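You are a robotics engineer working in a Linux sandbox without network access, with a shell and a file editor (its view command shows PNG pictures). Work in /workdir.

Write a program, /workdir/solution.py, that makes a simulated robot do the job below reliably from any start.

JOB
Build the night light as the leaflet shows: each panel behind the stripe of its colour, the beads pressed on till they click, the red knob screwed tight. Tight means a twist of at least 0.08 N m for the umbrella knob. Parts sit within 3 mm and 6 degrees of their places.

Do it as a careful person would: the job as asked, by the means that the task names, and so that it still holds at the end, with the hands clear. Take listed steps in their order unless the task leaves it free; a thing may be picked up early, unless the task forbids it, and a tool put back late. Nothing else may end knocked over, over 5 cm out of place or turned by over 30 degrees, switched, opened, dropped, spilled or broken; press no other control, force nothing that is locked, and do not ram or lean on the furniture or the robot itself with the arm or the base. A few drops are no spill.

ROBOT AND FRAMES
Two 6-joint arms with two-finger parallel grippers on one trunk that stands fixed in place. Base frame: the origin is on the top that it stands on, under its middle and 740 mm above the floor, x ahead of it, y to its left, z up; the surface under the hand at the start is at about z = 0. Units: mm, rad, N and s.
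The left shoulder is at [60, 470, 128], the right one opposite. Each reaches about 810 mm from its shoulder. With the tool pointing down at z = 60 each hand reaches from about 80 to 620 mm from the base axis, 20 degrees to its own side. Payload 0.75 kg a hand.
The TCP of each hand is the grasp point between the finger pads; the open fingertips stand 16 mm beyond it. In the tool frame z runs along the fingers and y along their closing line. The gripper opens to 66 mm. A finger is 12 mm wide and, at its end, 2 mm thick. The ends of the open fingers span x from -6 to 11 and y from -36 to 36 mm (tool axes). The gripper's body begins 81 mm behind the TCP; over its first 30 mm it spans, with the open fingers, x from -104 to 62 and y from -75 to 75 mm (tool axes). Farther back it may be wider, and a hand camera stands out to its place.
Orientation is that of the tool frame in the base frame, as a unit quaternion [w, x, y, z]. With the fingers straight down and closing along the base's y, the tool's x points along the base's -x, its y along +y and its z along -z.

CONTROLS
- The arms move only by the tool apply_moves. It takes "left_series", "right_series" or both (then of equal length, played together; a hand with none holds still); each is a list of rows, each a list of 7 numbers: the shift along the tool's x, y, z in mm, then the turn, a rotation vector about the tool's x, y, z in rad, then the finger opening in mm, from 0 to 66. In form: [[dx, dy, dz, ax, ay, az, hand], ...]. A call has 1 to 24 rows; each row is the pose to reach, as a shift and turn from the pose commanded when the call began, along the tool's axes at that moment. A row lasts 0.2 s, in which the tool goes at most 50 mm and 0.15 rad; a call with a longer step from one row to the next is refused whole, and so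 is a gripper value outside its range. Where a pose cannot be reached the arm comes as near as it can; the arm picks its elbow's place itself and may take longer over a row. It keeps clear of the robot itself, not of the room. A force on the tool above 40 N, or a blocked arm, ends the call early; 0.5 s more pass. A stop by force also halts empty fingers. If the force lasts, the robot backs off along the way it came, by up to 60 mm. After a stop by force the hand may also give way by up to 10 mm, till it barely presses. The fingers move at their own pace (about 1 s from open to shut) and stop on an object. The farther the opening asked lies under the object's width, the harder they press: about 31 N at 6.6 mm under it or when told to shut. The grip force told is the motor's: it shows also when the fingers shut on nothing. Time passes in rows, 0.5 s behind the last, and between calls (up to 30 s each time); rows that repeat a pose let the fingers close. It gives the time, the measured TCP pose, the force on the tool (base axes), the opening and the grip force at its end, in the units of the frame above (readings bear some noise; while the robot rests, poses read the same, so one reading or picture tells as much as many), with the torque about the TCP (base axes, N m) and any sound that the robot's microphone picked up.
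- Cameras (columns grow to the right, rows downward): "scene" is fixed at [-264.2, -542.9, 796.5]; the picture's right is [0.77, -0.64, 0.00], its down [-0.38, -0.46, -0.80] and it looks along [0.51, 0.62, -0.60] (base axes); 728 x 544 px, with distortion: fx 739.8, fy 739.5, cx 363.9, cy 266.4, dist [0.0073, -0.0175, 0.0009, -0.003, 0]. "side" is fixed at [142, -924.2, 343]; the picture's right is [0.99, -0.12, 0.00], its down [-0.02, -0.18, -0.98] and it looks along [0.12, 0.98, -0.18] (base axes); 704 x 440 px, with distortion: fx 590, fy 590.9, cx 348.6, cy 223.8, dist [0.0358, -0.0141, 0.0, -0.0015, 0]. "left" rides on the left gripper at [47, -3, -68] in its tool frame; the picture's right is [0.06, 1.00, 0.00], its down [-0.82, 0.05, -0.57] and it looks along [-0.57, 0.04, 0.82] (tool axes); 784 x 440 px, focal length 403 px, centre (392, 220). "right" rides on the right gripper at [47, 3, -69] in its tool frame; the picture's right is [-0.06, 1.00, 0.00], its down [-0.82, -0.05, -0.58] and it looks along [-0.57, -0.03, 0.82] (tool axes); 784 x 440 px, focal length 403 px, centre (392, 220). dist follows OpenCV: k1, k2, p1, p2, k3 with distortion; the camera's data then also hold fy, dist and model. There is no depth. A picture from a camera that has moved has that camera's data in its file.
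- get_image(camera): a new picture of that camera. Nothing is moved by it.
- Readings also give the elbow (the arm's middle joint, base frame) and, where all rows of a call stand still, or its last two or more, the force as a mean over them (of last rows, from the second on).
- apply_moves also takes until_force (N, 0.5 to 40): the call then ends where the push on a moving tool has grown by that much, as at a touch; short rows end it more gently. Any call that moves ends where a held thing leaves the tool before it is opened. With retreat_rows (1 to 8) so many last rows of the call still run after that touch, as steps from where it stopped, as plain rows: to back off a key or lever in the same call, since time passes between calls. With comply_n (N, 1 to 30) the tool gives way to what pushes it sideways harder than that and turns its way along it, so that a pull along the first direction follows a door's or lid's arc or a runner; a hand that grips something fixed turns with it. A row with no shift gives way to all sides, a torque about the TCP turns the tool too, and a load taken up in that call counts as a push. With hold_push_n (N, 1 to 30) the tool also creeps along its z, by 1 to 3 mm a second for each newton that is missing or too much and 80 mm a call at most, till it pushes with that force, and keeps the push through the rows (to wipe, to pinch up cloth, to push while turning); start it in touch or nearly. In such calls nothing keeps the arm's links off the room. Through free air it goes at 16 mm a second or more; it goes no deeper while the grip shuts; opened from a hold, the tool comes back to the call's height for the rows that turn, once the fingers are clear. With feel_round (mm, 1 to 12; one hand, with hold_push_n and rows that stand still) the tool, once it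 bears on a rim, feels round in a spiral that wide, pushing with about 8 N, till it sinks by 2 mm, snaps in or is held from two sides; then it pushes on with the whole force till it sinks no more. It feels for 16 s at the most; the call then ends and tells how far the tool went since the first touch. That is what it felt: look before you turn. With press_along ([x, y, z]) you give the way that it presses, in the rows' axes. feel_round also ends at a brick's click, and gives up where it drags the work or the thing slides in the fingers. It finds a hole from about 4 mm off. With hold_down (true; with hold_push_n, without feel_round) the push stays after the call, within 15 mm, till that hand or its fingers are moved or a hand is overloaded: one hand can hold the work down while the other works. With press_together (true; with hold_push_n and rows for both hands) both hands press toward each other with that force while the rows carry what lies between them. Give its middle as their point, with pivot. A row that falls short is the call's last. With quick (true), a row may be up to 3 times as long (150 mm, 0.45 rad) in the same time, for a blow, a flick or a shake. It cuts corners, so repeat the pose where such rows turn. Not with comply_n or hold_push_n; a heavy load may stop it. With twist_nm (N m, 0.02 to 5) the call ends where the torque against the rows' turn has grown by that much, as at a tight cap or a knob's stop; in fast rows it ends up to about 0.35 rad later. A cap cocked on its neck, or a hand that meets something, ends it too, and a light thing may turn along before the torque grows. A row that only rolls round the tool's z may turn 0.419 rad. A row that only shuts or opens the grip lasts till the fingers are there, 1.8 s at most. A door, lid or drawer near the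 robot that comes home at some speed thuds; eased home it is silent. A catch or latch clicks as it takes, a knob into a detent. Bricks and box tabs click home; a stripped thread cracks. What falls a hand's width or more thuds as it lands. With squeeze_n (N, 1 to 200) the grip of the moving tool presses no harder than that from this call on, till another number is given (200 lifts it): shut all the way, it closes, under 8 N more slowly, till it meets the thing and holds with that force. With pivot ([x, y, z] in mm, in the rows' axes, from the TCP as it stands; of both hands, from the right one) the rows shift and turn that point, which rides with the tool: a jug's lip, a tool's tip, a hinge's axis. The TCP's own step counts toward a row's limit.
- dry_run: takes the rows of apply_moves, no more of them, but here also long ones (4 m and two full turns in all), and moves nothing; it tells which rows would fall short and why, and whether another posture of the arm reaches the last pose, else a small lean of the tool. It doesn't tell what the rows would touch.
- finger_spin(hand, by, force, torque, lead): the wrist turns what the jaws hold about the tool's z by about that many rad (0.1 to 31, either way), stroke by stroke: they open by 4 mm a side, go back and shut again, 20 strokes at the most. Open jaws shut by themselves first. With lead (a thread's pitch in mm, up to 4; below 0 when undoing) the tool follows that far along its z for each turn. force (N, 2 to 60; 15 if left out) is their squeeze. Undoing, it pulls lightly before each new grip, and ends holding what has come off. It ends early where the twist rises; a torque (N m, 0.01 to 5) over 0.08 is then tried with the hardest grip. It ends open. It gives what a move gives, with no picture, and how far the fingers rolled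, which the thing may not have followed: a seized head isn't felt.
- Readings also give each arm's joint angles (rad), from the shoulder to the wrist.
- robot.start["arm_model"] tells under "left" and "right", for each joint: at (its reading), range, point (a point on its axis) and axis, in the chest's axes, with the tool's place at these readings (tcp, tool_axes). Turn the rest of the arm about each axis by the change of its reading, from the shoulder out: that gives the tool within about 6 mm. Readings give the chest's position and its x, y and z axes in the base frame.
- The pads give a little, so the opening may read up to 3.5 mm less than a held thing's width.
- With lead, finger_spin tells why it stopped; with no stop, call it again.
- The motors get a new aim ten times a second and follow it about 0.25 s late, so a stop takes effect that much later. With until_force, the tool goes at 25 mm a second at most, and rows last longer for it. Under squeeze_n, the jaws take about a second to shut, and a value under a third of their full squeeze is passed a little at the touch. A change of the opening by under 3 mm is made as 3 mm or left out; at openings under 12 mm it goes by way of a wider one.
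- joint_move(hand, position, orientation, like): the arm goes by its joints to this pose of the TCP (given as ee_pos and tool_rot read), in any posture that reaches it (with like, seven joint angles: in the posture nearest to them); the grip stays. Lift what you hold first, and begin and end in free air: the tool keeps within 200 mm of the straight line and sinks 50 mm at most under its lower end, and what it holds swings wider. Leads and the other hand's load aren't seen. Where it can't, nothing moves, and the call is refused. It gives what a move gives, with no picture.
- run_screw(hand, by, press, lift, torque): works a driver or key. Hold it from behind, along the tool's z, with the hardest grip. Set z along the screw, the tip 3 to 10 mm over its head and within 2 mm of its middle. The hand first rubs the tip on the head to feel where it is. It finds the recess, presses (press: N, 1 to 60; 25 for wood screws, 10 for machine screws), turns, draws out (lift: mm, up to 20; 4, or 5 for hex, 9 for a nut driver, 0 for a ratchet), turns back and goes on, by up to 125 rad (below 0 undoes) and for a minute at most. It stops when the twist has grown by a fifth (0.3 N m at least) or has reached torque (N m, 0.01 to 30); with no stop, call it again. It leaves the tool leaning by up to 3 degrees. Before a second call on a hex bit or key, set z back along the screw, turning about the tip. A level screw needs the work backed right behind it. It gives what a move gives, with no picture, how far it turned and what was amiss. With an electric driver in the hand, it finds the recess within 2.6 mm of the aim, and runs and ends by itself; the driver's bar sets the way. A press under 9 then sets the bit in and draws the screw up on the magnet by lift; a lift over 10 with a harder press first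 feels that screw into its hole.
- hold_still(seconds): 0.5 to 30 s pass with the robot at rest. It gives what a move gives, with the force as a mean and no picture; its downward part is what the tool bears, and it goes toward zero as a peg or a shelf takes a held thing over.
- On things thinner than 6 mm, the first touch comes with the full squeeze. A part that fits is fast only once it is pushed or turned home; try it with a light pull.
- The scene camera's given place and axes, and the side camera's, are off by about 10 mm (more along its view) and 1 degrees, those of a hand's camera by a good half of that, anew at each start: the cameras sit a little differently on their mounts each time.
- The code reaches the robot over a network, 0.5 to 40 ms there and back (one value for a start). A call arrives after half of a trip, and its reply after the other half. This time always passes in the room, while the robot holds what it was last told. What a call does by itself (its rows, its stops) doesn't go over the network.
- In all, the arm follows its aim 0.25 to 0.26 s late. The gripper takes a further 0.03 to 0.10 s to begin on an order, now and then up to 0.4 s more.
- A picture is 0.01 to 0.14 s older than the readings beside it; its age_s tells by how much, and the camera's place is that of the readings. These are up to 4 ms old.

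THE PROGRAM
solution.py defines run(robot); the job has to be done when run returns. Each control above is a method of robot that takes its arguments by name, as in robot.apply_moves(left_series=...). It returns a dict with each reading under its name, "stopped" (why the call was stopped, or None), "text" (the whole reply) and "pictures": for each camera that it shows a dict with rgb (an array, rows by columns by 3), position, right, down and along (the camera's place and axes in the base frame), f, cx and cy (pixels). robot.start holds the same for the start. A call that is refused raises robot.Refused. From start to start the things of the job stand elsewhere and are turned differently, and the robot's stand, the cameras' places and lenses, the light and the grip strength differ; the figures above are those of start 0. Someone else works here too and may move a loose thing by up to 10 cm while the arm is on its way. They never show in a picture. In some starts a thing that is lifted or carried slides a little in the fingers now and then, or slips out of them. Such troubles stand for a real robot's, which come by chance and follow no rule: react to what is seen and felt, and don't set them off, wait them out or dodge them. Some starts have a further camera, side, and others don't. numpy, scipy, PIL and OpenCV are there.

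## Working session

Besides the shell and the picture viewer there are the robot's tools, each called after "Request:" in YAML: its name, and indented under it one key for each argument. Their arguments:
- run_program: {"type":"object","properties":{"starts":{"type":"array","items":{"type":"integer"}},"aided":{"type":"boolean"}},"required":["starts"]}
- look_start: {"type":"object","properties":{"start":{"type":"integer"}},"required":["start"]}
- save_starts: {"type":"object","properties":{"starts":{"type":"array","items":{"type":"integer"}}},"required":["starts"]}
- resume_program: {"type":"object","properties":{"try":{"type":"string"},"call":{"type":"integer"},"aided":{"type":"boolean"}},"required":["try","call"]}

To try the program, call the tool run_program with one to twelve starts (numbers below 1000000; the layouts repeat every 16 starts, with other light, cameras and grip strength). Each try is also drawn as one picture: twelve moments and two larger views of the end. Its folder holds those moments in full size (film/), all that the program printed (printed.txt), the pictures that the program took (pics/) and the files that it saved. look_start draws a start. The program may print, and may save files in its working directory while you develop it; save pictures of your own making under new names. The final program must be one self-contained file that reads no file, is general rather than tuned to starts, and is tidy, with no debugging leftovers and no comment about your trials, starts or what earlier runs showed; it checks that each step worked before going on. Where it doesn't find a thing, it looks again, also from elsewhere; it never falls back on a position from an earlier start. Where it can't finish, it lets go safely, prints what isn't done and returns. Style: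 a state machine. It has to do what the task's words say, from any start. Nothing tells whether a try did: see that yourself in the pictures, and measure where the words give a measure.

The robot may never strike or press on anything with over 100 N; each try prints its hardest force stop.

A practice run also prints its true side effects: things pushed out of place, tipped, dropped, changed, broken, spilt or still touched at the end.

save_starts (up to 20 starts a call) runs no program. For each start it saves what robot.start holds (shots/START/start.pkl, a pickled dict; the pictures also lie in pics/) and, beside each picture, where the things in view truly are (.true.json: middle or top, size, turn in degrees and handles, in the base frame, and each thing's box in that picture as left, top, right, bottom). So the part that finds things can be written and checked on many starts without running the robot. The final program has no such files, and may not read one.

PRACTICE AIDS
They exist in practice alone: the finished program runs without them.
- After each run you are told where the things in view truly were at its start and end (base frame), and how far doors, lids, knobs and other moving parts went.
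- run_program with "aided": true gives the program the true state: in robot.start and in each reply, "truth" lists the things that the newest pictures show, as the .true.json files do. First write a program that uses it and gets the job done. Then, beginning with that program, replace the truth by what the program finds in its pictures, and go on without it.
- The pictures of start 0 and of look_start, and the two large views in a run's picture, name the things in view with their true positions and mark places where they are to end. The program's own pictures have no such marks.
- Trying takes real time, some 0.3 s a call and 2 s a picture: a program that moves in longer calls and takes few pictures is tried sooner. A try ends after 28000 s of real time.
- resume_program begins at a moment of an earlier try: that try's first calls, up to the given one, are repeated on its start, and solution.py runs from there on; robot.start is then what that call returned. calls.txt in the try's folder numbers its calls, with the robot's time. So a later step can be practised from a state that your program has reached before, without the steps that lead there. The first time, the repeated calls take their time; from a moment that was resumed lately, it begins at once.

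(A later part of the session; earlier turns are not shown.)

```bash
cd /workdir && cat src/60_bench.py src/25_parts.py
```

```text
# ------------------------------------------------------------------- bench

@dataclasses.dataclass(eq=False)
class Part:
    kind: Kind
    pose: np.ndarray = None     # None while its place is not known, or it is in the hand
    level: float = 0.0          # the height at which it rests
    slot: int = None            # which of its kind's places in the night light it has got
    last: np.ndarray = None     # where it was when it was lost from sight

    def lose(self, place):
        self.pose, self.slot, self.last = None, None, place[:3, 3]

    @property
    def body(self):
        return Body(self.kind.shape, self.pose)


# The leaflet's order: each part with the corner or side that it goes to.
LEAFLET = [(LIGHT, 0), *((POST, k) for k in range(4)), *zip(PANELS, range(4)), (ROOF, 0),
           *((BEAD, k) for k in range(4)), (KNOB, 0)]


class Bench:
    """What is known of the things on the table."""

    def __init__(self, plate, shoulder):
        self.plate = plate
        self.parts = [Part(kind) for kind, _ in LEAFLET]
        self.fixtures = [Body(TRUNK, np.eye(4)), Body(ARM_FOOT, upright((*shoulder[:2], 0))), Body(JIG, plate)]
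        places = grid(np.arange(0, 760, 4), np.arange(-300, 800, 4))
        self.places = places[norm(places - shoulder[:2]) < 770]

    def bodies(self, but=None):
        return self.fixtures + [part.body for part in self.parts if part.pose is not None and part is not but]

    def waiting(self, kind):
        return [part for part in self.parts if part.kind is kind and part.slot is None]

    def fitted(self, kind, slot=0):
        return next(part for part in self.parts if part.kind is kind and part.slot == slot % 4)

    def discover(self, views, kind, near=None):
        """Give places to the waiting parts of a kind that have none."""
        lost = [part for part in self.waiting(kind) if part.pose is None]
        places = self.places if near is None else self.places[norm(self.places - near[:2]) < 170]
        places = places[np.abs(carry(inv(self.plate), np.c_[places, places[:, 0]])[:, :2]).max(1) > 70]
        for guess, _ in itertools.islice(candidates(views, kind, places), 2 * len(lost) + 4) if lost else ():
            taken = [part.pose[:2, 3] for part in self.parts if part.pose is not None]
            if taken and norm(np.array(taken) - guess[:2, 3]).min() < 13:
                continue
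            found = locate(views, kind, guess, 10, self.bodies())
            if found.share > 0.55 and found.count > 25:
                part = lost.pop()
                part.pose, part.level = found.pose, kind.rest
                if kind.rack:
                    self.fixtures.append(Body(kind.rack, found.pose))
                if not lost:
                    return

    def follow(self, view):
        """Look around for the loose parts that this picture shows to be gone from their places."""
        for part in self.parts:
            if part.slot is None and part.pose is not None and not part.kind.rack:
                points, colour, _ = part.kind.signs[0]
                points = carry(part.pose, points)
                points = points[view.sees(points, self.bodies(part))]
                if len(points) > 3 and view.sample(view.colours[colour], view.project(points[None])).mean() < 60:
                    part.lose(part.pose)
                    self.discover([view], part.kind, part.last)

    def anchors(self, kind, slot):
        """The fitted parts that hold this one; none if the base does."""
        if kind in PANELS:
            return [self.fitted(POST, slot - 1), self.fitted(POST, slot)]
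        if kind is ROOF:
            return [self.fitted(POST, k) for k in range(4)]
        if kind is BEAD:
            return [self.fitted(ROOF), self.fitted(POST, slot)]
        return [self.fitted(ROOF)] if kind is KNOB else []

    def seat(self, kind, slot):
        """The pose in which a part is to end."""
        side = self.plate @ upright((0, 0, 0), slot * QUARTER)
        if kind is LIGHT:
            return shifted(side, -Z * POCKET_DEPTH)
        if kind is POST:
            return side @ pose((CORNER, CORNER, 0))
        if kind is KNOB:
            return upright(carry(self.fitted(ROOF).pose, Z * BOSS_TOP))
        tops = np.array([carry(part.pose, Z * POST_TOP) for part in self.anchors(kind, slot) if part.kind is POST])
        if kind is BEAD:
            return upright(tops[0] + Z * ROOF_THICKNESS)
        if kind is ROOF:
            yaw = np.angle(np.sum((tops[:, 0] + 1j * tops[:, 1]) * np.exp(-1j * (np.arange(4) + 0.5) * QUARTER)))
            return upright(tops.mean(0), yaw)
        along = tops[1] - tops[0]
        return upright(tops.mean(0) - Z * POST_TOP, np.arctan2(along[1], along[0]))

    def review(self, views, kind, slot, load):
        """Look again at what a part's seat depends on."""
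        anchors = self.anchors(kind, slot)
        if not anchors:
            start = upright((*self.plate[:2, 3], PLATE_TOP), yaw_of(self.plate))
            found = fit(views, PLATE, start, [1.5, 1.5, 0.7, 0.002, 0.002, 0.005], self.bodies() + load, (6, 3, 2, 1.5))
            if found.share > 0.6:
                self.plate = found.pose
        for part in anchors:
            self.refit(views, part, load)

    def refit(self, views, part, load=()):
        """Bring the pose of a standing part up to date; returns the share of its edges that showed."""
        start = upright((*part.pose[:2, 3], part.level), yaw_of(part.pose))
        spread = [1.2, 1.2, 0.7, 0.004, 0.004, 0.02 * bool(part.kind.period)]
        found = fit(views, part.kind.shape, start, spread, [*self.bodies(part), *load], (8, 4, 2.5, 1.5))
        if found.share > 0.45 and found.count > 25:
            part.pose = found.pose
        return found.share


# ------------------------------------------------------------------- parts

WOOD = np.array([220, 175, 120.0])
DARKER = (-1, -1, -1)
STRIPES = {'blue': (60, 100, 200), 'green': (80, 165, 70), 'yellow': (228, 200, 60), 'pink': (235, 150, 185)}
PLATE_TOP, POCKET_DEPTH = 18.0, 12.0
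CORNER = 42.0
POST_TOP, PIN_TOP = 90.0, 107.0
ROOF_THICKNESS, BOSS_TOP, STUD_TOP, PITCH = 6.0, 20.0, 30.0, 1.0


def make_plate():
    """The base; its frame is on the top face, with x toward the blue stripe."""
    shape = Shape()
    for k, colour in enumerate(STRIPES.values()):
        turn = upright((0, 0, 0), k * QUARTER)
        shape.line(*carry(turn, [(60, -52, 0), (60, 52, 0)]), (Z, Z), turn[:3, 0], (1, 1, 1), Shape.MARK, 3)
        shape.mark(carry(turn, rectangle(49.2, -28.05, 57.2, 28.05, 0.7)), np.log(colour / WOOD), 2)
        shape.mark(carry(turn, rectangle(35.6, 35.6, 48.4, 48.4, 0)), DARKER, 2)
    return shape.mark(ring(20.05, 0, 48), DARKER)


def make_post():
    """Its frame is on the shoulder above the tenon."""
    shape = Shape()
    for rib in four_times(np.vstack([box((2.43, 2.43, 0), (9.12, 9.12, 89.07)), rectangle(3.37, 3.37, 8.18, 8.18, POST_TOP)])):
        shape.solid(rib, crease=30 * DEG)
    shape.solid(box((-4.3, -4.3, 0), (4.3, 4.3, 89)))
    shape.solid(turned((3.05, 89), (3.05, 104), (1.4, PIN_TOP + 0.1), sides=20))
    return shape.solid(np.vstack([box((-6, -6, -11), (6, 6, 0)), rectangle(-5, -5, 5, 5, -12)])).done()


def make_panel():
    return Shape().solid(np.vstack([box((-36.45, -2.05, 3), (36.45, 2.05, 89)), rectangle(-33.45, -2.05, 33.45, 2.05, 0)]))


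def make_light():
    shape = Shape().solid(turned((17, 0), (19, 2), (19, 26.4), (17, 28.4)))
    return shape.solid(turned((5.5, 28.4), (6.4, 33), (3, 41)), tone=(0.6, 0.4, -1)).done()


def make_roof():
    shape = Shape().solid(np.vstack([ring(6.5, z, centre=corner) for corner in grid([-53.5, 53.5], [-53.5, 53.5])
                                     for z in (0, ROOF_THICKNESS)]))
    for corner in grid([-CORNER, CORNER], [-CORNER, CORNER]):
        shape.mark(ring(3.7, ROOF_THICKNESS, 16, corner), DARKER)
    shape.solid(turned((12, ROOF_THICKNESS), (12, BOSS_TOP)))
    return shape.solid(turned((2.9, BOSS_TOP), (2.9, 29), (2, STUD_TOP), sides=16), tone=(-1, 0, 1)).done()


def make_bead():
    return Shape((-1, 0.5, 0.5)).solid(turned((7.95, 0), (7.95, 12.4), (7.6, 14), (4, 17)))


def make_knob():
    """Its frame has the corners of the umbrella on its axes."""
    canopy = turned((23.6, 8.7), (22.6, 17), (16.45, 24.3), (6.2, 28.4), sides=8)
    shape = Shape((1, -0.5, -0.5)).solid(canopy, crease=25 * DEG).solid(turned((10, 0), (10, 8.7)))
    return shape.solid(turned((1.6, 28.4), (1.6, 34.5), sides=12), tone=(0, 0, 0)).done()


PLATE = make_plate()


def block(half_x, half_y, low, high):
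    return Shape().solid(box((-half_x, -half_y, low), (half_x, half_y, high)), False)


JIG = block(73, 73, -18, -9).solid(box((-60, -60, -9), (60, 60, -0.7)), False)
TRUNK = Shape().solid(turned((55, 0), (55, 110)), False).solid(turned((32, 110), (32, 600)), False)
ARM_FOOT = Shape().solid(turned((105, 0), (105, 14)), False).solid(turned((65, 14), (65, 170)), False)


@dataclasses.dataclass(eq=False)
class Kind:
    """A kind of part, and how it is found, held and fitted."""

    name: str
    shape: Shape
    signs: list             # points at which it shows a colour, or must not show it
    width: float            # between the fingers
    pinch: tuple            # where the pads take it
    entry: float            # how far above its seat it first meets it
    leeway: float = 0.8     # how far off to the side it may then be
    perch: float = 0.0      # how far above its seat it stays till it is pressed or screwed home
    level: float = 0.0      # the height of its seat over the base
    period: float = 0.0     # the turn after which it looks the same; 0 if it is round
    flats: tuple = ()       # the turns of the hand that put the pads on faces; any if empty
    tilt: float = 0.0       # how far the hand may lean in taking it
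    rest: float = 0.0       # the height of its frame where it waits
    rack: Shape = None      # the piece of rack that it waits in

    @property
    def radius(self):
        return norm(self.shape.corners[:, :2]).max()

    @property
    def top(self):
        return self.shape.corners[:, 2].max()


POST = Kind('post', make_post(),
            [(np.vstack([ring(6, 88, 4), ring(4, 70, 4), [(0, 0, 98)]]), 'timber', True),
             (np.vstack([ring(5, 20, 4), ring(5, 45, 4)]), 'timber', True),
             (np.vstack([ring(20, 100, 8), ring(6, 122, 3)]), 'wood', False)],
            width=18, pinch=(0, 0, 50), entry=12, period=QUARTER, flats=np.arange(4) * QUARTER,
            rest=16, rack=block(26, 26, -16, -0.7))
PANELS = [Kind(f'{colour} panel', make_panel(),
               [(grid(span(30, 15), [0], [68, 76, 84]), colour, True), (grid([-43, 43], [0], [84]), colour, False),
                (grid(span(30, 30), [0], [99]), colour, False)],
               width=4, pinch=(-11, 0, 70), entry=POST_TOP, period=np.pi, flats=(0, np.pi),
               rest=3, rack=block(49, 22, -3, 9)) for colour in STRIPES]
LIGHT = Kind('light', make_light(), [(ring(2.5, 34, 4), 'flame', True), (ring(14, 27, 8), 'pale', True)],
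             width=38, pinch=(0, 0, 21), entry=POCKET_DEPTH, leeway=1.3, level=-POCKET_DEPTH, tilt=20 * DEG)
ROOF = Kind('roof', make_roof(),
            [(np.vstack(four_times(grid([53], [-53, -25, 0, 25], [6]))), 'wood', True), (ring(25, 6, 8), 'wood', True),
             (np.vstack(four_times(grid([70], [-45, 0, 45], [0]))), 'wood', False)],
            width=24, pinch=(0, 0, 15), entry=PIN_TOP - POST_TOP, leeway=1.2,
            level=POST_TOP, period=QUARTER, tilt=40 * DEG)
BEAD = Kind('bead', make_bead(), [(ring(4, 9, 6), 'teal', True), (ring(19, 9, 8), 'teal', False)],
            width=16, pinch=(0, 0, 12), entry=PIN_TOP - POST_TOP - ROOF_THICKNESS, leeway=1.1, perch=1.3,
            level=POST_TOP + ROOF_THICKNESS, tilt=40 * DEG)
KNOB = Kind('knob', make_knob(), [(ring(16, 18, 8), 'red', True), (ring(34, 18, 8), 'red', False)],
            width=43, pinch=(0, 0, 14), entry=STUD_TOP - BOSS_TOP, leeway=1.0, perch=6.3,
            level=POST_TOP + BOSS_TOP, period=np.pi / 4, flats=(np.arange(8) + 0.5) * np.pi / 4, tilt=30 * DEG)

OPEN = 66.0
PADS = pose((3.5, 0, 9))
TIPS = pose((3.7, 0, 14.75))
CAMERA_PLACE = np.array([47.0, -3.0, -69.0])


def make_finger(side):
    """One finger in the tool's frame, with the jaws shut."""
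    flip = np.array([1.0, side, 1.0])
    shape = Shape()
    shape.solid(flip * np.vstack([rectangle(-1.3, 0, 8.8, 1.7, 14.75), rectangle(-17.6, 4.4, 17.3, 21.5, -30)]), False)
    shape.solid(flip * np.vstack([rectangle(-17.6, 4.4, 19, 23, -28), rectangle(-26, 5, 32, 27, -36),
                                  rectangle(-31, 6, 36, 28, -47), rectangle(-27, 6, 30, 28, -81)]), False)
    for start, end, out in (((8.76, -0.07, 14.75), (-1.33, -0.07, 14.75), -Y),
                            ((8.58, 1.72, 14.75), (14.41, 14.98, -15), X + Y),
                            ((-1.33, -0.07, 14.75), (-17.57, 4.42, -30), -X - Y)):
        eye = unit(CAMERA_PLACE)
        shape.line(flip * start, flip * end, (eye, eye), unit(flip * out), DARKER, Shape.MARK, 1.5)
    return shape


FINGERS = {side: make_finger(side) for side in (-1, 1)}
PALM = np.vstack([grid(np.linspace(-104, 62, 30), span(75, 5), [-81]), grid(np.linspace(35, 70, 8), span(20, 5), [-55])])


def fingers_at(hand, gap):
    return [Body(shape, hand @ pose(Y * side * gap / 2)) for side, shape in FINGERS.items()]


def finger_outline(gap):
    shape = Shape()
    for finger, frame in fingers_at(np.eye(4), gap):
        shape.edges = np.vstack([shape.edges, finger.edges + np.r_[frame[:3, 3], np.zeros(16)]])
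    return shape
```

```bash
cd /workdir && cat src/10_geometry.py src/20_shapes.py src/30_vision.py src/35_colour.py src/37_finder.py
```

```text
import collections
import contextlib
import copy
import dataclasses
import functools
import itertools
import re

import cv2
import numpy as np
from scipy.spatial import ConvexHull
from scipy.spatial.transform import Rotation

# ---------------------------------------------------------------- geometry

X, Y, Z = np.eye(3)
DEG = np.pi / 180
QUARTER = np.pi / 2


def rot(vector):
    return cv2.Rodrigues(np.asarray(vector, float))[0]


def pose(place=(0, 0, 0), turn=(0, 0, 0)):
    """A 4 x 4 pose from a place and a rotation vector or matrix."""
    result = np.eye(4)
    result[:3, :3] = turn if np.ndim(turn) == 2 else rot(turn)
    result[:3, 3] = place
    return result


def upright(place, yaw=0.0):
    return pose(place, Z * yaw)


def inv(frame):
    return pose(-frame[:3, :3].T @ frame[:3, 3], frame[:3, :3].T)


def carry(frame, points):
    return np.asarray(points, float) @ frame[:3, :3].T + frame[:3, 3]


def twist(six):
    return pose(six[:3], six[3:])


def untwist(frame):
    return np.r_[frame[:3, 3], Rotation.from_matrix(frame[:3, :3]).as_rotvec()]


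def adjoint(frame):
    """Turns a small twist along the frame's axes into one along the axes it is given in."""
    turn = frame[:3, :3]
    return np.block([[turn, np.cross(np.eye(3), frame[:3, 3]) @ turn], [0 * turn, turn]])


def shifted(frame, by):
    return pose(by) @ frame


def yaw_of(frame):
    return np.arctan2(frame[1, 0], frame[0, 0])


def lean_of(frame):
    return np.arccos(np.clip(frame[2, 2], -1, 1))


def wrap(angle, period=2 * np.pi):
    return (angle + period / 2) % period - period / 2


def norm(vector):
    return np.linalg.norm(vector, axis=-1)


def unit(vector):
    return vector / (norm(vector)[..., None] + 1e-12)


def grid(*axes):
    return np.stack(np.meshgrid(*axes, indexing='ij'), -1).reshape(-1, len(axes))


def span(reach, step):
    return np.arange(-round(reach / step), round(reach / step) + 1) * float(step)


def hand_pose(place, yaw=0.0, tilt=(0, 0, 0)):
    """Fingers down, camera looking toward yaw, then tilted about the base's axes."""
    return pose(place, rot(tilt) @ rot(Z * yaw) @ np.diag([-1.0, 1.0, -1.0]))


# ------------------------------------------------------------------ shapes

def box(low, high):
    return grid(*zip(low, high))


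def ring(radius, z, sides=32, centre=(0, 0), phase=0.0):
    angles = phase + np.arange(sides) * 2 * np.pi / sides
    return np.c_[centre[0] + radius * np.cos(angles), centre[1] + radius * np.sin(angles),
                 np.full(sides, float(z))]


def turned(*profile, sides=32, phase=0.0):
    """The corners of a turned body from (radius, height) pairs."""
    return np.vstack([ring(radius, z, sides, phase=phase) for radius, z in profile])


def rectangle(x0, y0, x1, y1, z):
    return np.array([(x0, y0, z), (x1, y0, z), (x1, y1, z), (x0, y1, z)], float)


def four_times(corners):
    return [carry(upright((0, 0, 0), k * QUARTER), corners) for k in range(4)]


class Shape:
    """A rigid thing: convex solids that hide what is behind them, and edges to look for.

    An edge sample is a row of: place, direction, the normals of its two faces, the way out
    of the thing, the colour change on going in, and its kind.
    """

    SMOOTH, CREASE, MARK = range(3)

    def __init__(self, tone=(0, 0, 0)):
        self.tone = tone
        self.hulls, self.solids, self.corners = [], [], np.zeros((0, 3))
        self.edges = np.zeros((0, 19))

    def line(self, start, end, faces, out, tone, kind, step=None):
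        start, end = np.asarray(start, float), np.asarray(end, float)
        length = norm(end - start)
        trim = min(0.7 + length / 80, length / 2)
        count = int((length - 2 * trim) / (step or 0.35 * np.sqrt(length))) + 1
        stops = np.linspace(trim, length - trim, count) if count > 1 else np.array([length / 2])
        way = (end - start) / length
        rest = np.r_[way, faces[0], faces[1], out, unit(np.asarray(tone, float)), kind]
        rows = np.c_[start + stops[:, None] * way, np.tile(rest, (count, 1))]
        self.edges = np.vstack([self.edges, rows])
        return self

    def mark(self, corners, tone, step=None):
        """The outline, anticlockwise, of a patch or hole in a face that looks up."""
        for start, end in zip(corners, np.roll(corners, -1, 0)):
            self.line(start, end, (Z, Z), unit(np.cross(end - start, Z)), tone, self.MARK, step)
        return self

    def solid(self, corners, edges=True, tone=None, crease=50 * DEG):
        hull = ConvexHull(corners)
        planes = hull.equations
        self.hulls.append(planes[np.unique(planes.round(5), axis=0, return_index=True)[1]])
        self.solids.append(corners[hull.vertices])
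        self.corners = np.vstack(self.solids)
        for face, (tips, others) in enumerate(zip(hull.simplices, hull.neighbors)):
            for k, other in enumerate(others):
                one, two = planes[face, :3], planes[other, :3]
                if edges and other > face and one @ two < 0.99999:
                    kind = self.CREASE if one @ two < np.cos(crease) else self.SMOOTH
                    self.line(*corners[np.delete(tips, k)], (one, two), unit(one + two),
                              self.tone if tone is None else tone, kind)
        return self

    def done(self):
        """Drop the edges along which two solids join."""
        touching = sum(depth_in(hull, self.edges[:, :3]) > -0.05 for hull in self.hulls)
        self.edges = self.edges[touching < 2]
        return self

    def hides(self, eye, points, grown=0.0):
        """Which of the points lie behind the shape as seen from eye (all in its frame)."""
        hidden = np.zeros(len(points), bool)
        rays = points - eye
        short = 1 - 0.4 / norm(rays)
        for hull in self.hulls:
            rate = rays @ hull[:, :3].T
            rate[np.abs(rate) < 1e-9] = 1e-9
            cut = (grown - hull[:, :3] @ eye - hull[:, 3]) / rate
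            enter = np.where(rate < 0, cut, 0).max(1)
            leave = np.where(rate > 0, cut, 1).min(1)
            hidden |= enter < np.minimum(leave, short)
        return hidden

    def skin(self):
        """Points all over its surface."""
        low, high = self.corners.min(0) - 3, self.corners.max(0) + 4
        points, found = grid(*map(np.arange, low, high, [5] * 3)), [self.corners]
        for hull in self.hulls:
            heights = points @ hull[:, :3].T + hull[:, 3]
            near = np.abs(heights.max(1)) < 3
            found.append(points[near] - hull[heights[near].argmax(1), :3] * heights[near].max(1)[:, None])
        points = np.vstack(found)
        return points[np.max([depth_in(hull, points) for hull in self.hulls], 0) > -0.2]


def depth_in(hull, points):
    return -(points @ hull[:, :3].T + hull[:, 3]).max(1)


Body = collections.namedtuple('Body', 'shape pose')


# ------------------------------------------------------------------ vision

def camera_pose(picture):
    axes = np.array([picture['right'], picture['down'], picture['along']], float).T
    u, _, v = np.linalg.svd(axes)
    return pose(picture['position'], u @ v)


class View:
    """A picture, where it was taken from, and the bodies of the hand that were in front."""

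    def __init__(self, picture, camera=None, hand=None, blockers=()):
        self.image = cv2.GaussianBlur(np.asarray(picture['rgb'], np.float32), (0, 0), 0.6)
        self.size = np.array(self.image.shape[1::-1])
        self.focal = picture['f']
        self.centre = np.array([picture['cx'], picture['cy']]) - 0.5
        self.told = camera_pose(picture)
        self.camera = self.told if camera is None else camera
        self.hand, self.blockers = hand, list(blockers)
        self.usable = np.ones(self.image.shape[:2], bool)

    def seen_from(self, frame):
        """The same picture with its poses given in another frame."""
        view, back = copy.copy(self), inv(frame)
        view.camera, view.hand = back @ self.camera, back @ self.hand
        view.blockers = [Body(shape, back @ place) for shape, place in self.blockers]
        return view

    def pixels(self, local):
        return local[..., :2] / np.maximum(local[..., 2:], 1e-3) * self.focal + self.centre

    def project(self, points):
        return self.pixels(carry(inv(self.camera), points))

    def on_level(self, pixels, z):
        """Where the rays through these pixels meet the level z."""
        flat = (np.asarray(pixels, float) - self.centre) / self.focal
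        rays = np.concatenate([flat, np.ones_like(flat[..., :1])], -1) @ self.camera[:3, :3].T
        return self.camera[:3, 3] + rays * (z - self.camera[2, 3]) / rays[..., 2:]

    def inside(self, pixels, margin=3):
        return ((pixels > margin) & (pixels < self.size - 1 - margin)).all(-1)

    def sees(self, points, others=()):
        """Which points are in the picture and not behind the hand or the other bodies."""
        pixels = self.project(points)
        seen = self.inside(pixels)
        seen[seen] = self.usable[tuple(pixels[seen].round().astype(int).T[::-1])]
        for shape, frame in [*self.blockers, *others]:
            back = inv(frame)
            seen[seen] = ~shape.hides(carry(back, self.camera[:3, 3]), carry(back, points[seen]), 0.6)
        return seen

    @staticmethod
    def sample(image, pixels, how=cv2.INTER_LINEAR):
        pixels = np.asarray(pixels, np.float32)
        return cv2.remap(image, pixels[..., 0], pixels[..., 1], how, borderMode=cv2.BORDER_REPLICATE)

    def colours(self):
        """Masks of the parts' colours, and as 'clear' of what the hand does not hide."""
        width, height = self.size
        flat = (grid(np.arange(2, height, 4), np.arange(2, width, 4))[:, ::-1] - self.centre) / self.focal
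        clear = self.sees(carry(self.camera, np.c_[flat, np.ones(len(flat))] * 300))
        clear = cv2.resize(clear.reshape(height // 4, -1).astype(np.uint8), (width, height))
        return {name: (mask * clear).astype(np.uint8) * 255 for name, mask in {**colour_masks(self), 'clear': 1}.items()}


Edges = collections.namedtuple('Edges', 'points normals tones')
Fit = collections.namedtuple('Fit', 'pose share count information')


def visible_edges(view, shape, frame, others=()):
    """The edge samples that should show, with their normals in the picture, pointing in."""
    to_camera = inv(view.camera) @ frame
    eye = inv(to_camera)[:3, 3]
    rows = shape.edges
    sight = unit(eye - rows[:, :3])
    one, two = (sight * rows[:, 6:9]).sum(1), (sight * rows[:, 9:12]).sum(1)
    outline = (one > 0) != (two > 0)
    wanted = outline | ((np.minimum(one, two) > 0.08) & (rows[:, 18] != Shape.SMOOTH))
    wanted &= norm(np.cross(sight, rows[:, 3:6])) > 0.15
    rows, outline = rows[wanted], outline[wanted]
    shown = view.sees(carry(frame, rows[:, :3]), others) & ~shape.hides(eye, rows[:, :3], -0.03)
    rows, outline = rows[shown], outline[shown]
    pixels = view.pixels(carry(to_camera, rows[:, :3]))
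    along = unit(view.pixels(carry(to_camera, rows[:, :3] + 0.1 * rows[:, 3:6])) - pixels)
    outward = view.pixels(carry(to_camera, rows[:, :3] + 0.1 * rows[:, 12:15])) - pixels
    normals = along[:, ::-1] * [-1, 1]
    normals[(normals * outward).sum(1) > 0] *= -1
    toned = outline | (rows[:, 18] == Shape.MARK)
    return Edges(rows[:, :3], normals, rows[:, 15:18] * toned[:, None])


def contrast(outer, inner, tones):
    """How strong each edge is for its brightness; zero where the colour changes the wrong way."""
    change = np.log((np.maximum(inner, 0) + 20) / (np.maximum(outer, 0) + 20))
    return norm(change) * ((change * tones).sum(-1) >= 0.15 * norm(change) * norm(tones))


def match_edges(view, edges, to_camera, reach):
    """For each sample the place of the best edge within reach pixels, and whether one is."""
    pixels = view.pixels(carry(to_camera, edges.points))
    steps = span(reach + 1.5, 0.5)
    line = pixels[:, None] + steps[:, None] * edges.normals[:, None]
    along = (edges.normals[:, ::-1] * [-1, 1])[:, None]
    colours = sum(view.sample(view.image, line + k * along, cv2.INTER_CUBIC) for k in (-1, 0, 1)) / 3
    strength = norm(colours[:, 4:] - colours[:, :-4])
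    before, peak, after = strength[:, :-2], strength[:, 1:-1], strength[:, 2:]
    steps = steps[3:-3]
    clear = contrast(colours[:, 1:-5], colours[:, 5:-1], edges.tones[:, None])
    clear *= (peak >= after) & (peak > before) & (peak > 5) & (clear > 0.05)
    worth = np.sqrt(clear) * np.exp(-0.75 * (steps / reach) ** 2)
    best = np.arange(len(worth)), worth.argmax(1)
    bend = before[best] - 2 * peak[best] + after[best] - 1e-9
    offset = steps[best[1]] + 0.5 * np.clip(0.5 * (before[best] - after[best]) / bend, -1, 1)
    return pixels + offset[:, None] * edges.normals, worth[best] > 0


def misfit(view, to_camera, points, normals, targets):
    """The samples' distances from their edges, and how a twist of the thing changes them."""
    local = carry(to_camera, points)
    errors = ((targets - view.pixels(local)) * normals).sum(1)
    slope = np.c_[normals, -(normals * local[:, :2]).sum(1) / local[:, 2]] * view.focal / local[:, 2:]
    slope = slope @ to_camera[:3, :3]
    return errors, np.c_[slope, np.cross(points, slope)]


def fit(views, shape, start, spread, others=(), reaches=(4, 2.5, 1.5, 1.5), about=None):
    """Move a shape from start till its edges lie on those of the pictures.

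    spread says how far it may be off (mm, rad) along and about the axes of the frame about,
    which are its own unless given.
    """
    scale = (np.eye(6) if about is None else adjoint(inv(about) @ start)) / np.maximum(spread, 1e-4)[:, None]
    stiffness = scale.T @ scale
    frame = start
    for reach in reaches:
        found, count = [], 0
        for view in views:
            edges = visible_edges(view, shape, frame, others)
            count += len(edges.points)
            if len(edges.points):
                targets, hit = match_edges(view, edges, inv(view.camera) @ frame, reach)
                found.append((view, edges.points[hit], edges.normals[hit], targets[hit]))
        if not found:
            return Fit(start, 0.0, 0, stiffness)
        for _ in range(3):
            parts = [misfit(view, inv(view.camera) @ frame, *rest) for view, *rest in found]
            errors, slopes = (np.concatenate(column) for column in zip(*parts))
            weights = 1.5 / (1 + (errors / max(0.7, reach / 2)) ** 2) ** 2
            information = slopes.T @ (slopes * weights[:, None]) + stiffness
            pull = slopes.T @ (weights * errors) - stiffness @ untwist(inv(start) @ frame)
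            frame = frame @ twist(np.linalg.solve(information, pull))
    return Fit(frame, (np.abs(errors) < 0.8).sum() / count, count, information)


def search(views, shape, start, twists, blur, others=(), about=None):
    """Of the poses that the twists lead to, the one whose edges the pictures bear out best."""
    about = start if about is None else about
    turns = Rotation.from_rotvec(twists[:, 3:]).as_matrix()
    worth = np.zeros(len(twists))
    for view in views:
        edges = visible_edges(view, shape, start, others)
        some = slice(None, None, len(edges.points) // 250 + 1)
        points, normals, tones = (column[some] for column in edges)
        if not len(points):
            continue
        soft = np.log(cv2.GaussianBlur(view.image, (0, 0), blur) + 20)
        to_camera, points = inv(view.camera) @ about, carry(inv(about) @ start, points)
        for first in range(0, len(twists), 2000):
            lot = slice(first, first + 2000)
            moved = points @ turns[lot].transpose(0, 2, 1) + twists[lot, None, :3]
            pixels = view.pixels(carry(to_camera, moved)).astype(np.float32)
            step = (normals * blur).astype(np.float32)
            change = view.sample(soft, pixels + step) - view.sample(soft, pixels - step)
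            strength = np.sqrt(np.einsum('ijk,ijk->ij', change, change))
            strength *= (np.einsum('ijk,jk->ij', change, tones) >= 0.15 * strength * norm(tones)) & view.inside(pixels)
            worth[lot] += (strength / (strength + 0.25)).sum(1)
    worth -= 1e-4 * norm(twists)
    return about @ twist(twists[worth.argmax()]) @ inv(about) @ start


def twist_grid(**reaches):
    """Twists on a grid; x, y, z shift and rx, ry, rz turn, each given as (reach, step)."""
    return grid(*[span(*reaches.get(name, (0, 1))) for name in ('x', 'y', 'z', 'rx', 'ry', 'rz')])


# Each colour's hue and hue tolerance (degrees) and its range of saturation.
HUES = {'wood': (33, 11, 0.16, 0.68), 'yellow': (50, 12, 0.58, 1), 'green': (108, 32, 0.33, 1),
        'teal': (174, 16, 0.4, 1), 'blue': (218, 20, 0.42, 1), 'pink': (335, 16, 0.2, 0.8),
        'red': (0, 10, 0.48, 1), 'timber': (31, 10, 0.33, 0.8), 'flame': (44, 12, 0.14, 0.6), 'pale': (0, 181, -1, 0.14)}


def colour_masks(view):
    """Which pixels have which colour, judged against the grey of the table."""
    some = view.image[::6, ::6].reshape(-1, 3)
    plain = some[(some.max(1) > 60) & (np.ptp(some, axis=1) < 0.25 * some.max(1))]
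    grey = np.median(plain, 0) if len(plain) > 50 else np.full(3, 150.0)
    hue, saturation, value = cv2.split(cv2.cvtColor((view.image / grey).astype(np.float32), cv2.COLOR_RGB2HSV))
    masks = {name: (np.abs(wrap(hue - centre, 360)) < width) & (saturation > low) & (saturation <= high) & (value > 0.14)
             for name, (centre, width, low, high) in HUES.items()}
    masks['wood'] &= value > 0.55
    masks['timber'] &= value > 0.3
    masks['pale'] &= value > 0.85
    return masks


def mask_dark_fingers(view):
    """Before the camera's seat is known, the fingers are told by their colour."""
    dark = (view.image.max(2) < 55) & (np.ptp(view.image, axis=2) < 13)
    square = np.ones((9, 9), np.uint8)
    view.usable = cv2.dilate(cv2.morphologyEx(dark.astype(np.uint8), cv2.MORPH_OPEN, square), square) == 0
    view.blockers = []
    return view


def spot_plate(view):
    """A rough pose of the base from the colours of its stripes."""
    masks = colour_masks(view)
    spots = {name: carry(upright((0, 0, 0), k * QUARTER), grid([53], span(24, 8), [0])) for k, name in enumerate(STRIPES)}
    spots['wood'] = np.vstack(four_times(grid([32], [-20, 0, 20], [0])))
    wood = np.argwhere(masks['wood'][::3, ::3])[:, ::-1] * 3
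    places = np.unique((view.on_level(wood, PLATE_TOP) / 5).round(), axis=0) * 5
    places = places[norm(places - view.camera[:3, 3]) < 600]
    if not len(places):
        return np.eye(4)
    yaws = np.arange(48) * np.pi / 24
    worth = np.zeros((len(yaws), len(places)))
    for name, points in spots.items():
        mask = cv2.GaussianBlur(cv2.dilate(masks[name].astype(np.float32), np.ones((7, 7))), (0, 0), 2)
        for row, yaw in zip(worth, yaws):
            row += view.sample(mask, view.project(places[:, None] + points @ rot(Z * yaw).T)).mean(1) / len(spots)
    turn, place = np.unravel_index(worth.argmax(), worth.shape)
    return upright((*places[place, :2], PLATE_TOP), yaws[turn])


def sight_plate(view, guess, reach):
    """Fit the base in one picture whose camera pose is only roughly known."""
    start = search([view], PLATE, guess, twist_grid(x=(reach, 1.5), y=(reach, 1.5)), 3)
    return fit([view], PLATE, start, np.r_[30, 30, 30, 0.1, 0.1, 0.1], reaches=(12, 8, 5, 3, 2, 1.5))


def vote(views, signs, places, yaw=0.0):
    """For each place, how well the pictures that show it agree with a kind's colours."""
    votes, voters = np.zeros(len(places)), np.full(len(places), 0.3)
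    for view, first in itertools.product(views, range(0, len(places), 20000)):
        lot = slice(first, first + 20000)
        worth, shown = 1.0, True
        for points, colour, wanted in signs:
            pixels = view.project(places[lot, None] + points @ rot(Z * yaw).T)
            clear = view.sample(view.colours['clear'], pixels).mean(1)
            share = view.sample(view.colours[colour], pixels).mean(1) / (clear + 1)
            worth = worth * (share if wanted else 1 - share)
            shown = shown & (clear > 128) if wanted else shown
        votes[lot] += worth * shown
        voters[lot] += shown
    return votes / voters


def candidates(views, kind, places):
    """Rough poses at which the pictures show a kind's colours, the likeliest first."""
    places = np.c_[places, np.full(len(places), kind.rest)]
    points, colour, _ = kind.signs[0]
    places = places[vote(views, [(ring(4, points[:, 2].mean(), 3), colour, True)], places) > 0.08]
    if not len(places):
        return
    yaws = np.arange(0, kind.period - 0.01, 10 * DEG) if kind.radius > 30 else [0.0]
    worth = np.array([vote(views, kind.signs, places, yaw) for yaw in yaws])
    while worth.max() > 0.22:
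        turn, place = np.unravel_index(worth.argmax(), worth.shape)
        yield upright(places[place], yaws[turn]), worth.max()
        worth[:, norm(places - places[place]) < max(kind.radius, 15)] = 0


def nearest_views(views, shape, frame, count):
    """The pictures that show a thing best."""
    points = carry(frame, shape.corners[::len(shape.corners) // 20 + 1])
    worth = [view.sees(points).mean() ** 2 / norm(view.camera[:3, 3] - frame[:3, 3]) for view in views]
    return [views[k] for k in np.argsort(worth)[::-1][:count] if worth[k] > 0]


def locate(views, kind, guess, reach, others=(), known=False):
    """Fit a standing part that is within reach mm of the guess; its turn may be known or not."""
    views = nearest_views(views, kind.shape, guess, 6)
    if not views:
        return Fit(guess, 0.0, 0, np.zeros((6, 6)))
    pixel = min(norm(view.camera[:3, 3] - guess[:3, 3]) / view.focal for view in views)
    large = kind.radius > 30
    turns = [0.0] if known or large or not kind.period else np.arange(0, kind.period - 0.01, 15 * DEG)
    twists = twist_grid(x=(reach, 1.2), y=(reach, 1.2), rz=(0.09 * large, 0.03))
    spread = np.r_[3, 3, 1, 0.006, 0.006, 0.15 * bool(kind.period)]
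    fits = []
    for turn in turns:
        start = search(views, kind.shape, guess @ pose(turn=Z * turn), twists, max(1.0, 0.8 / pixel), others)
        fits.append(fit(views, kind.shape, start, spread, others, reaches=(5, 3, 2, 1.5, 1.5)))
    return max(fits, key=lambda found: found.share)
```

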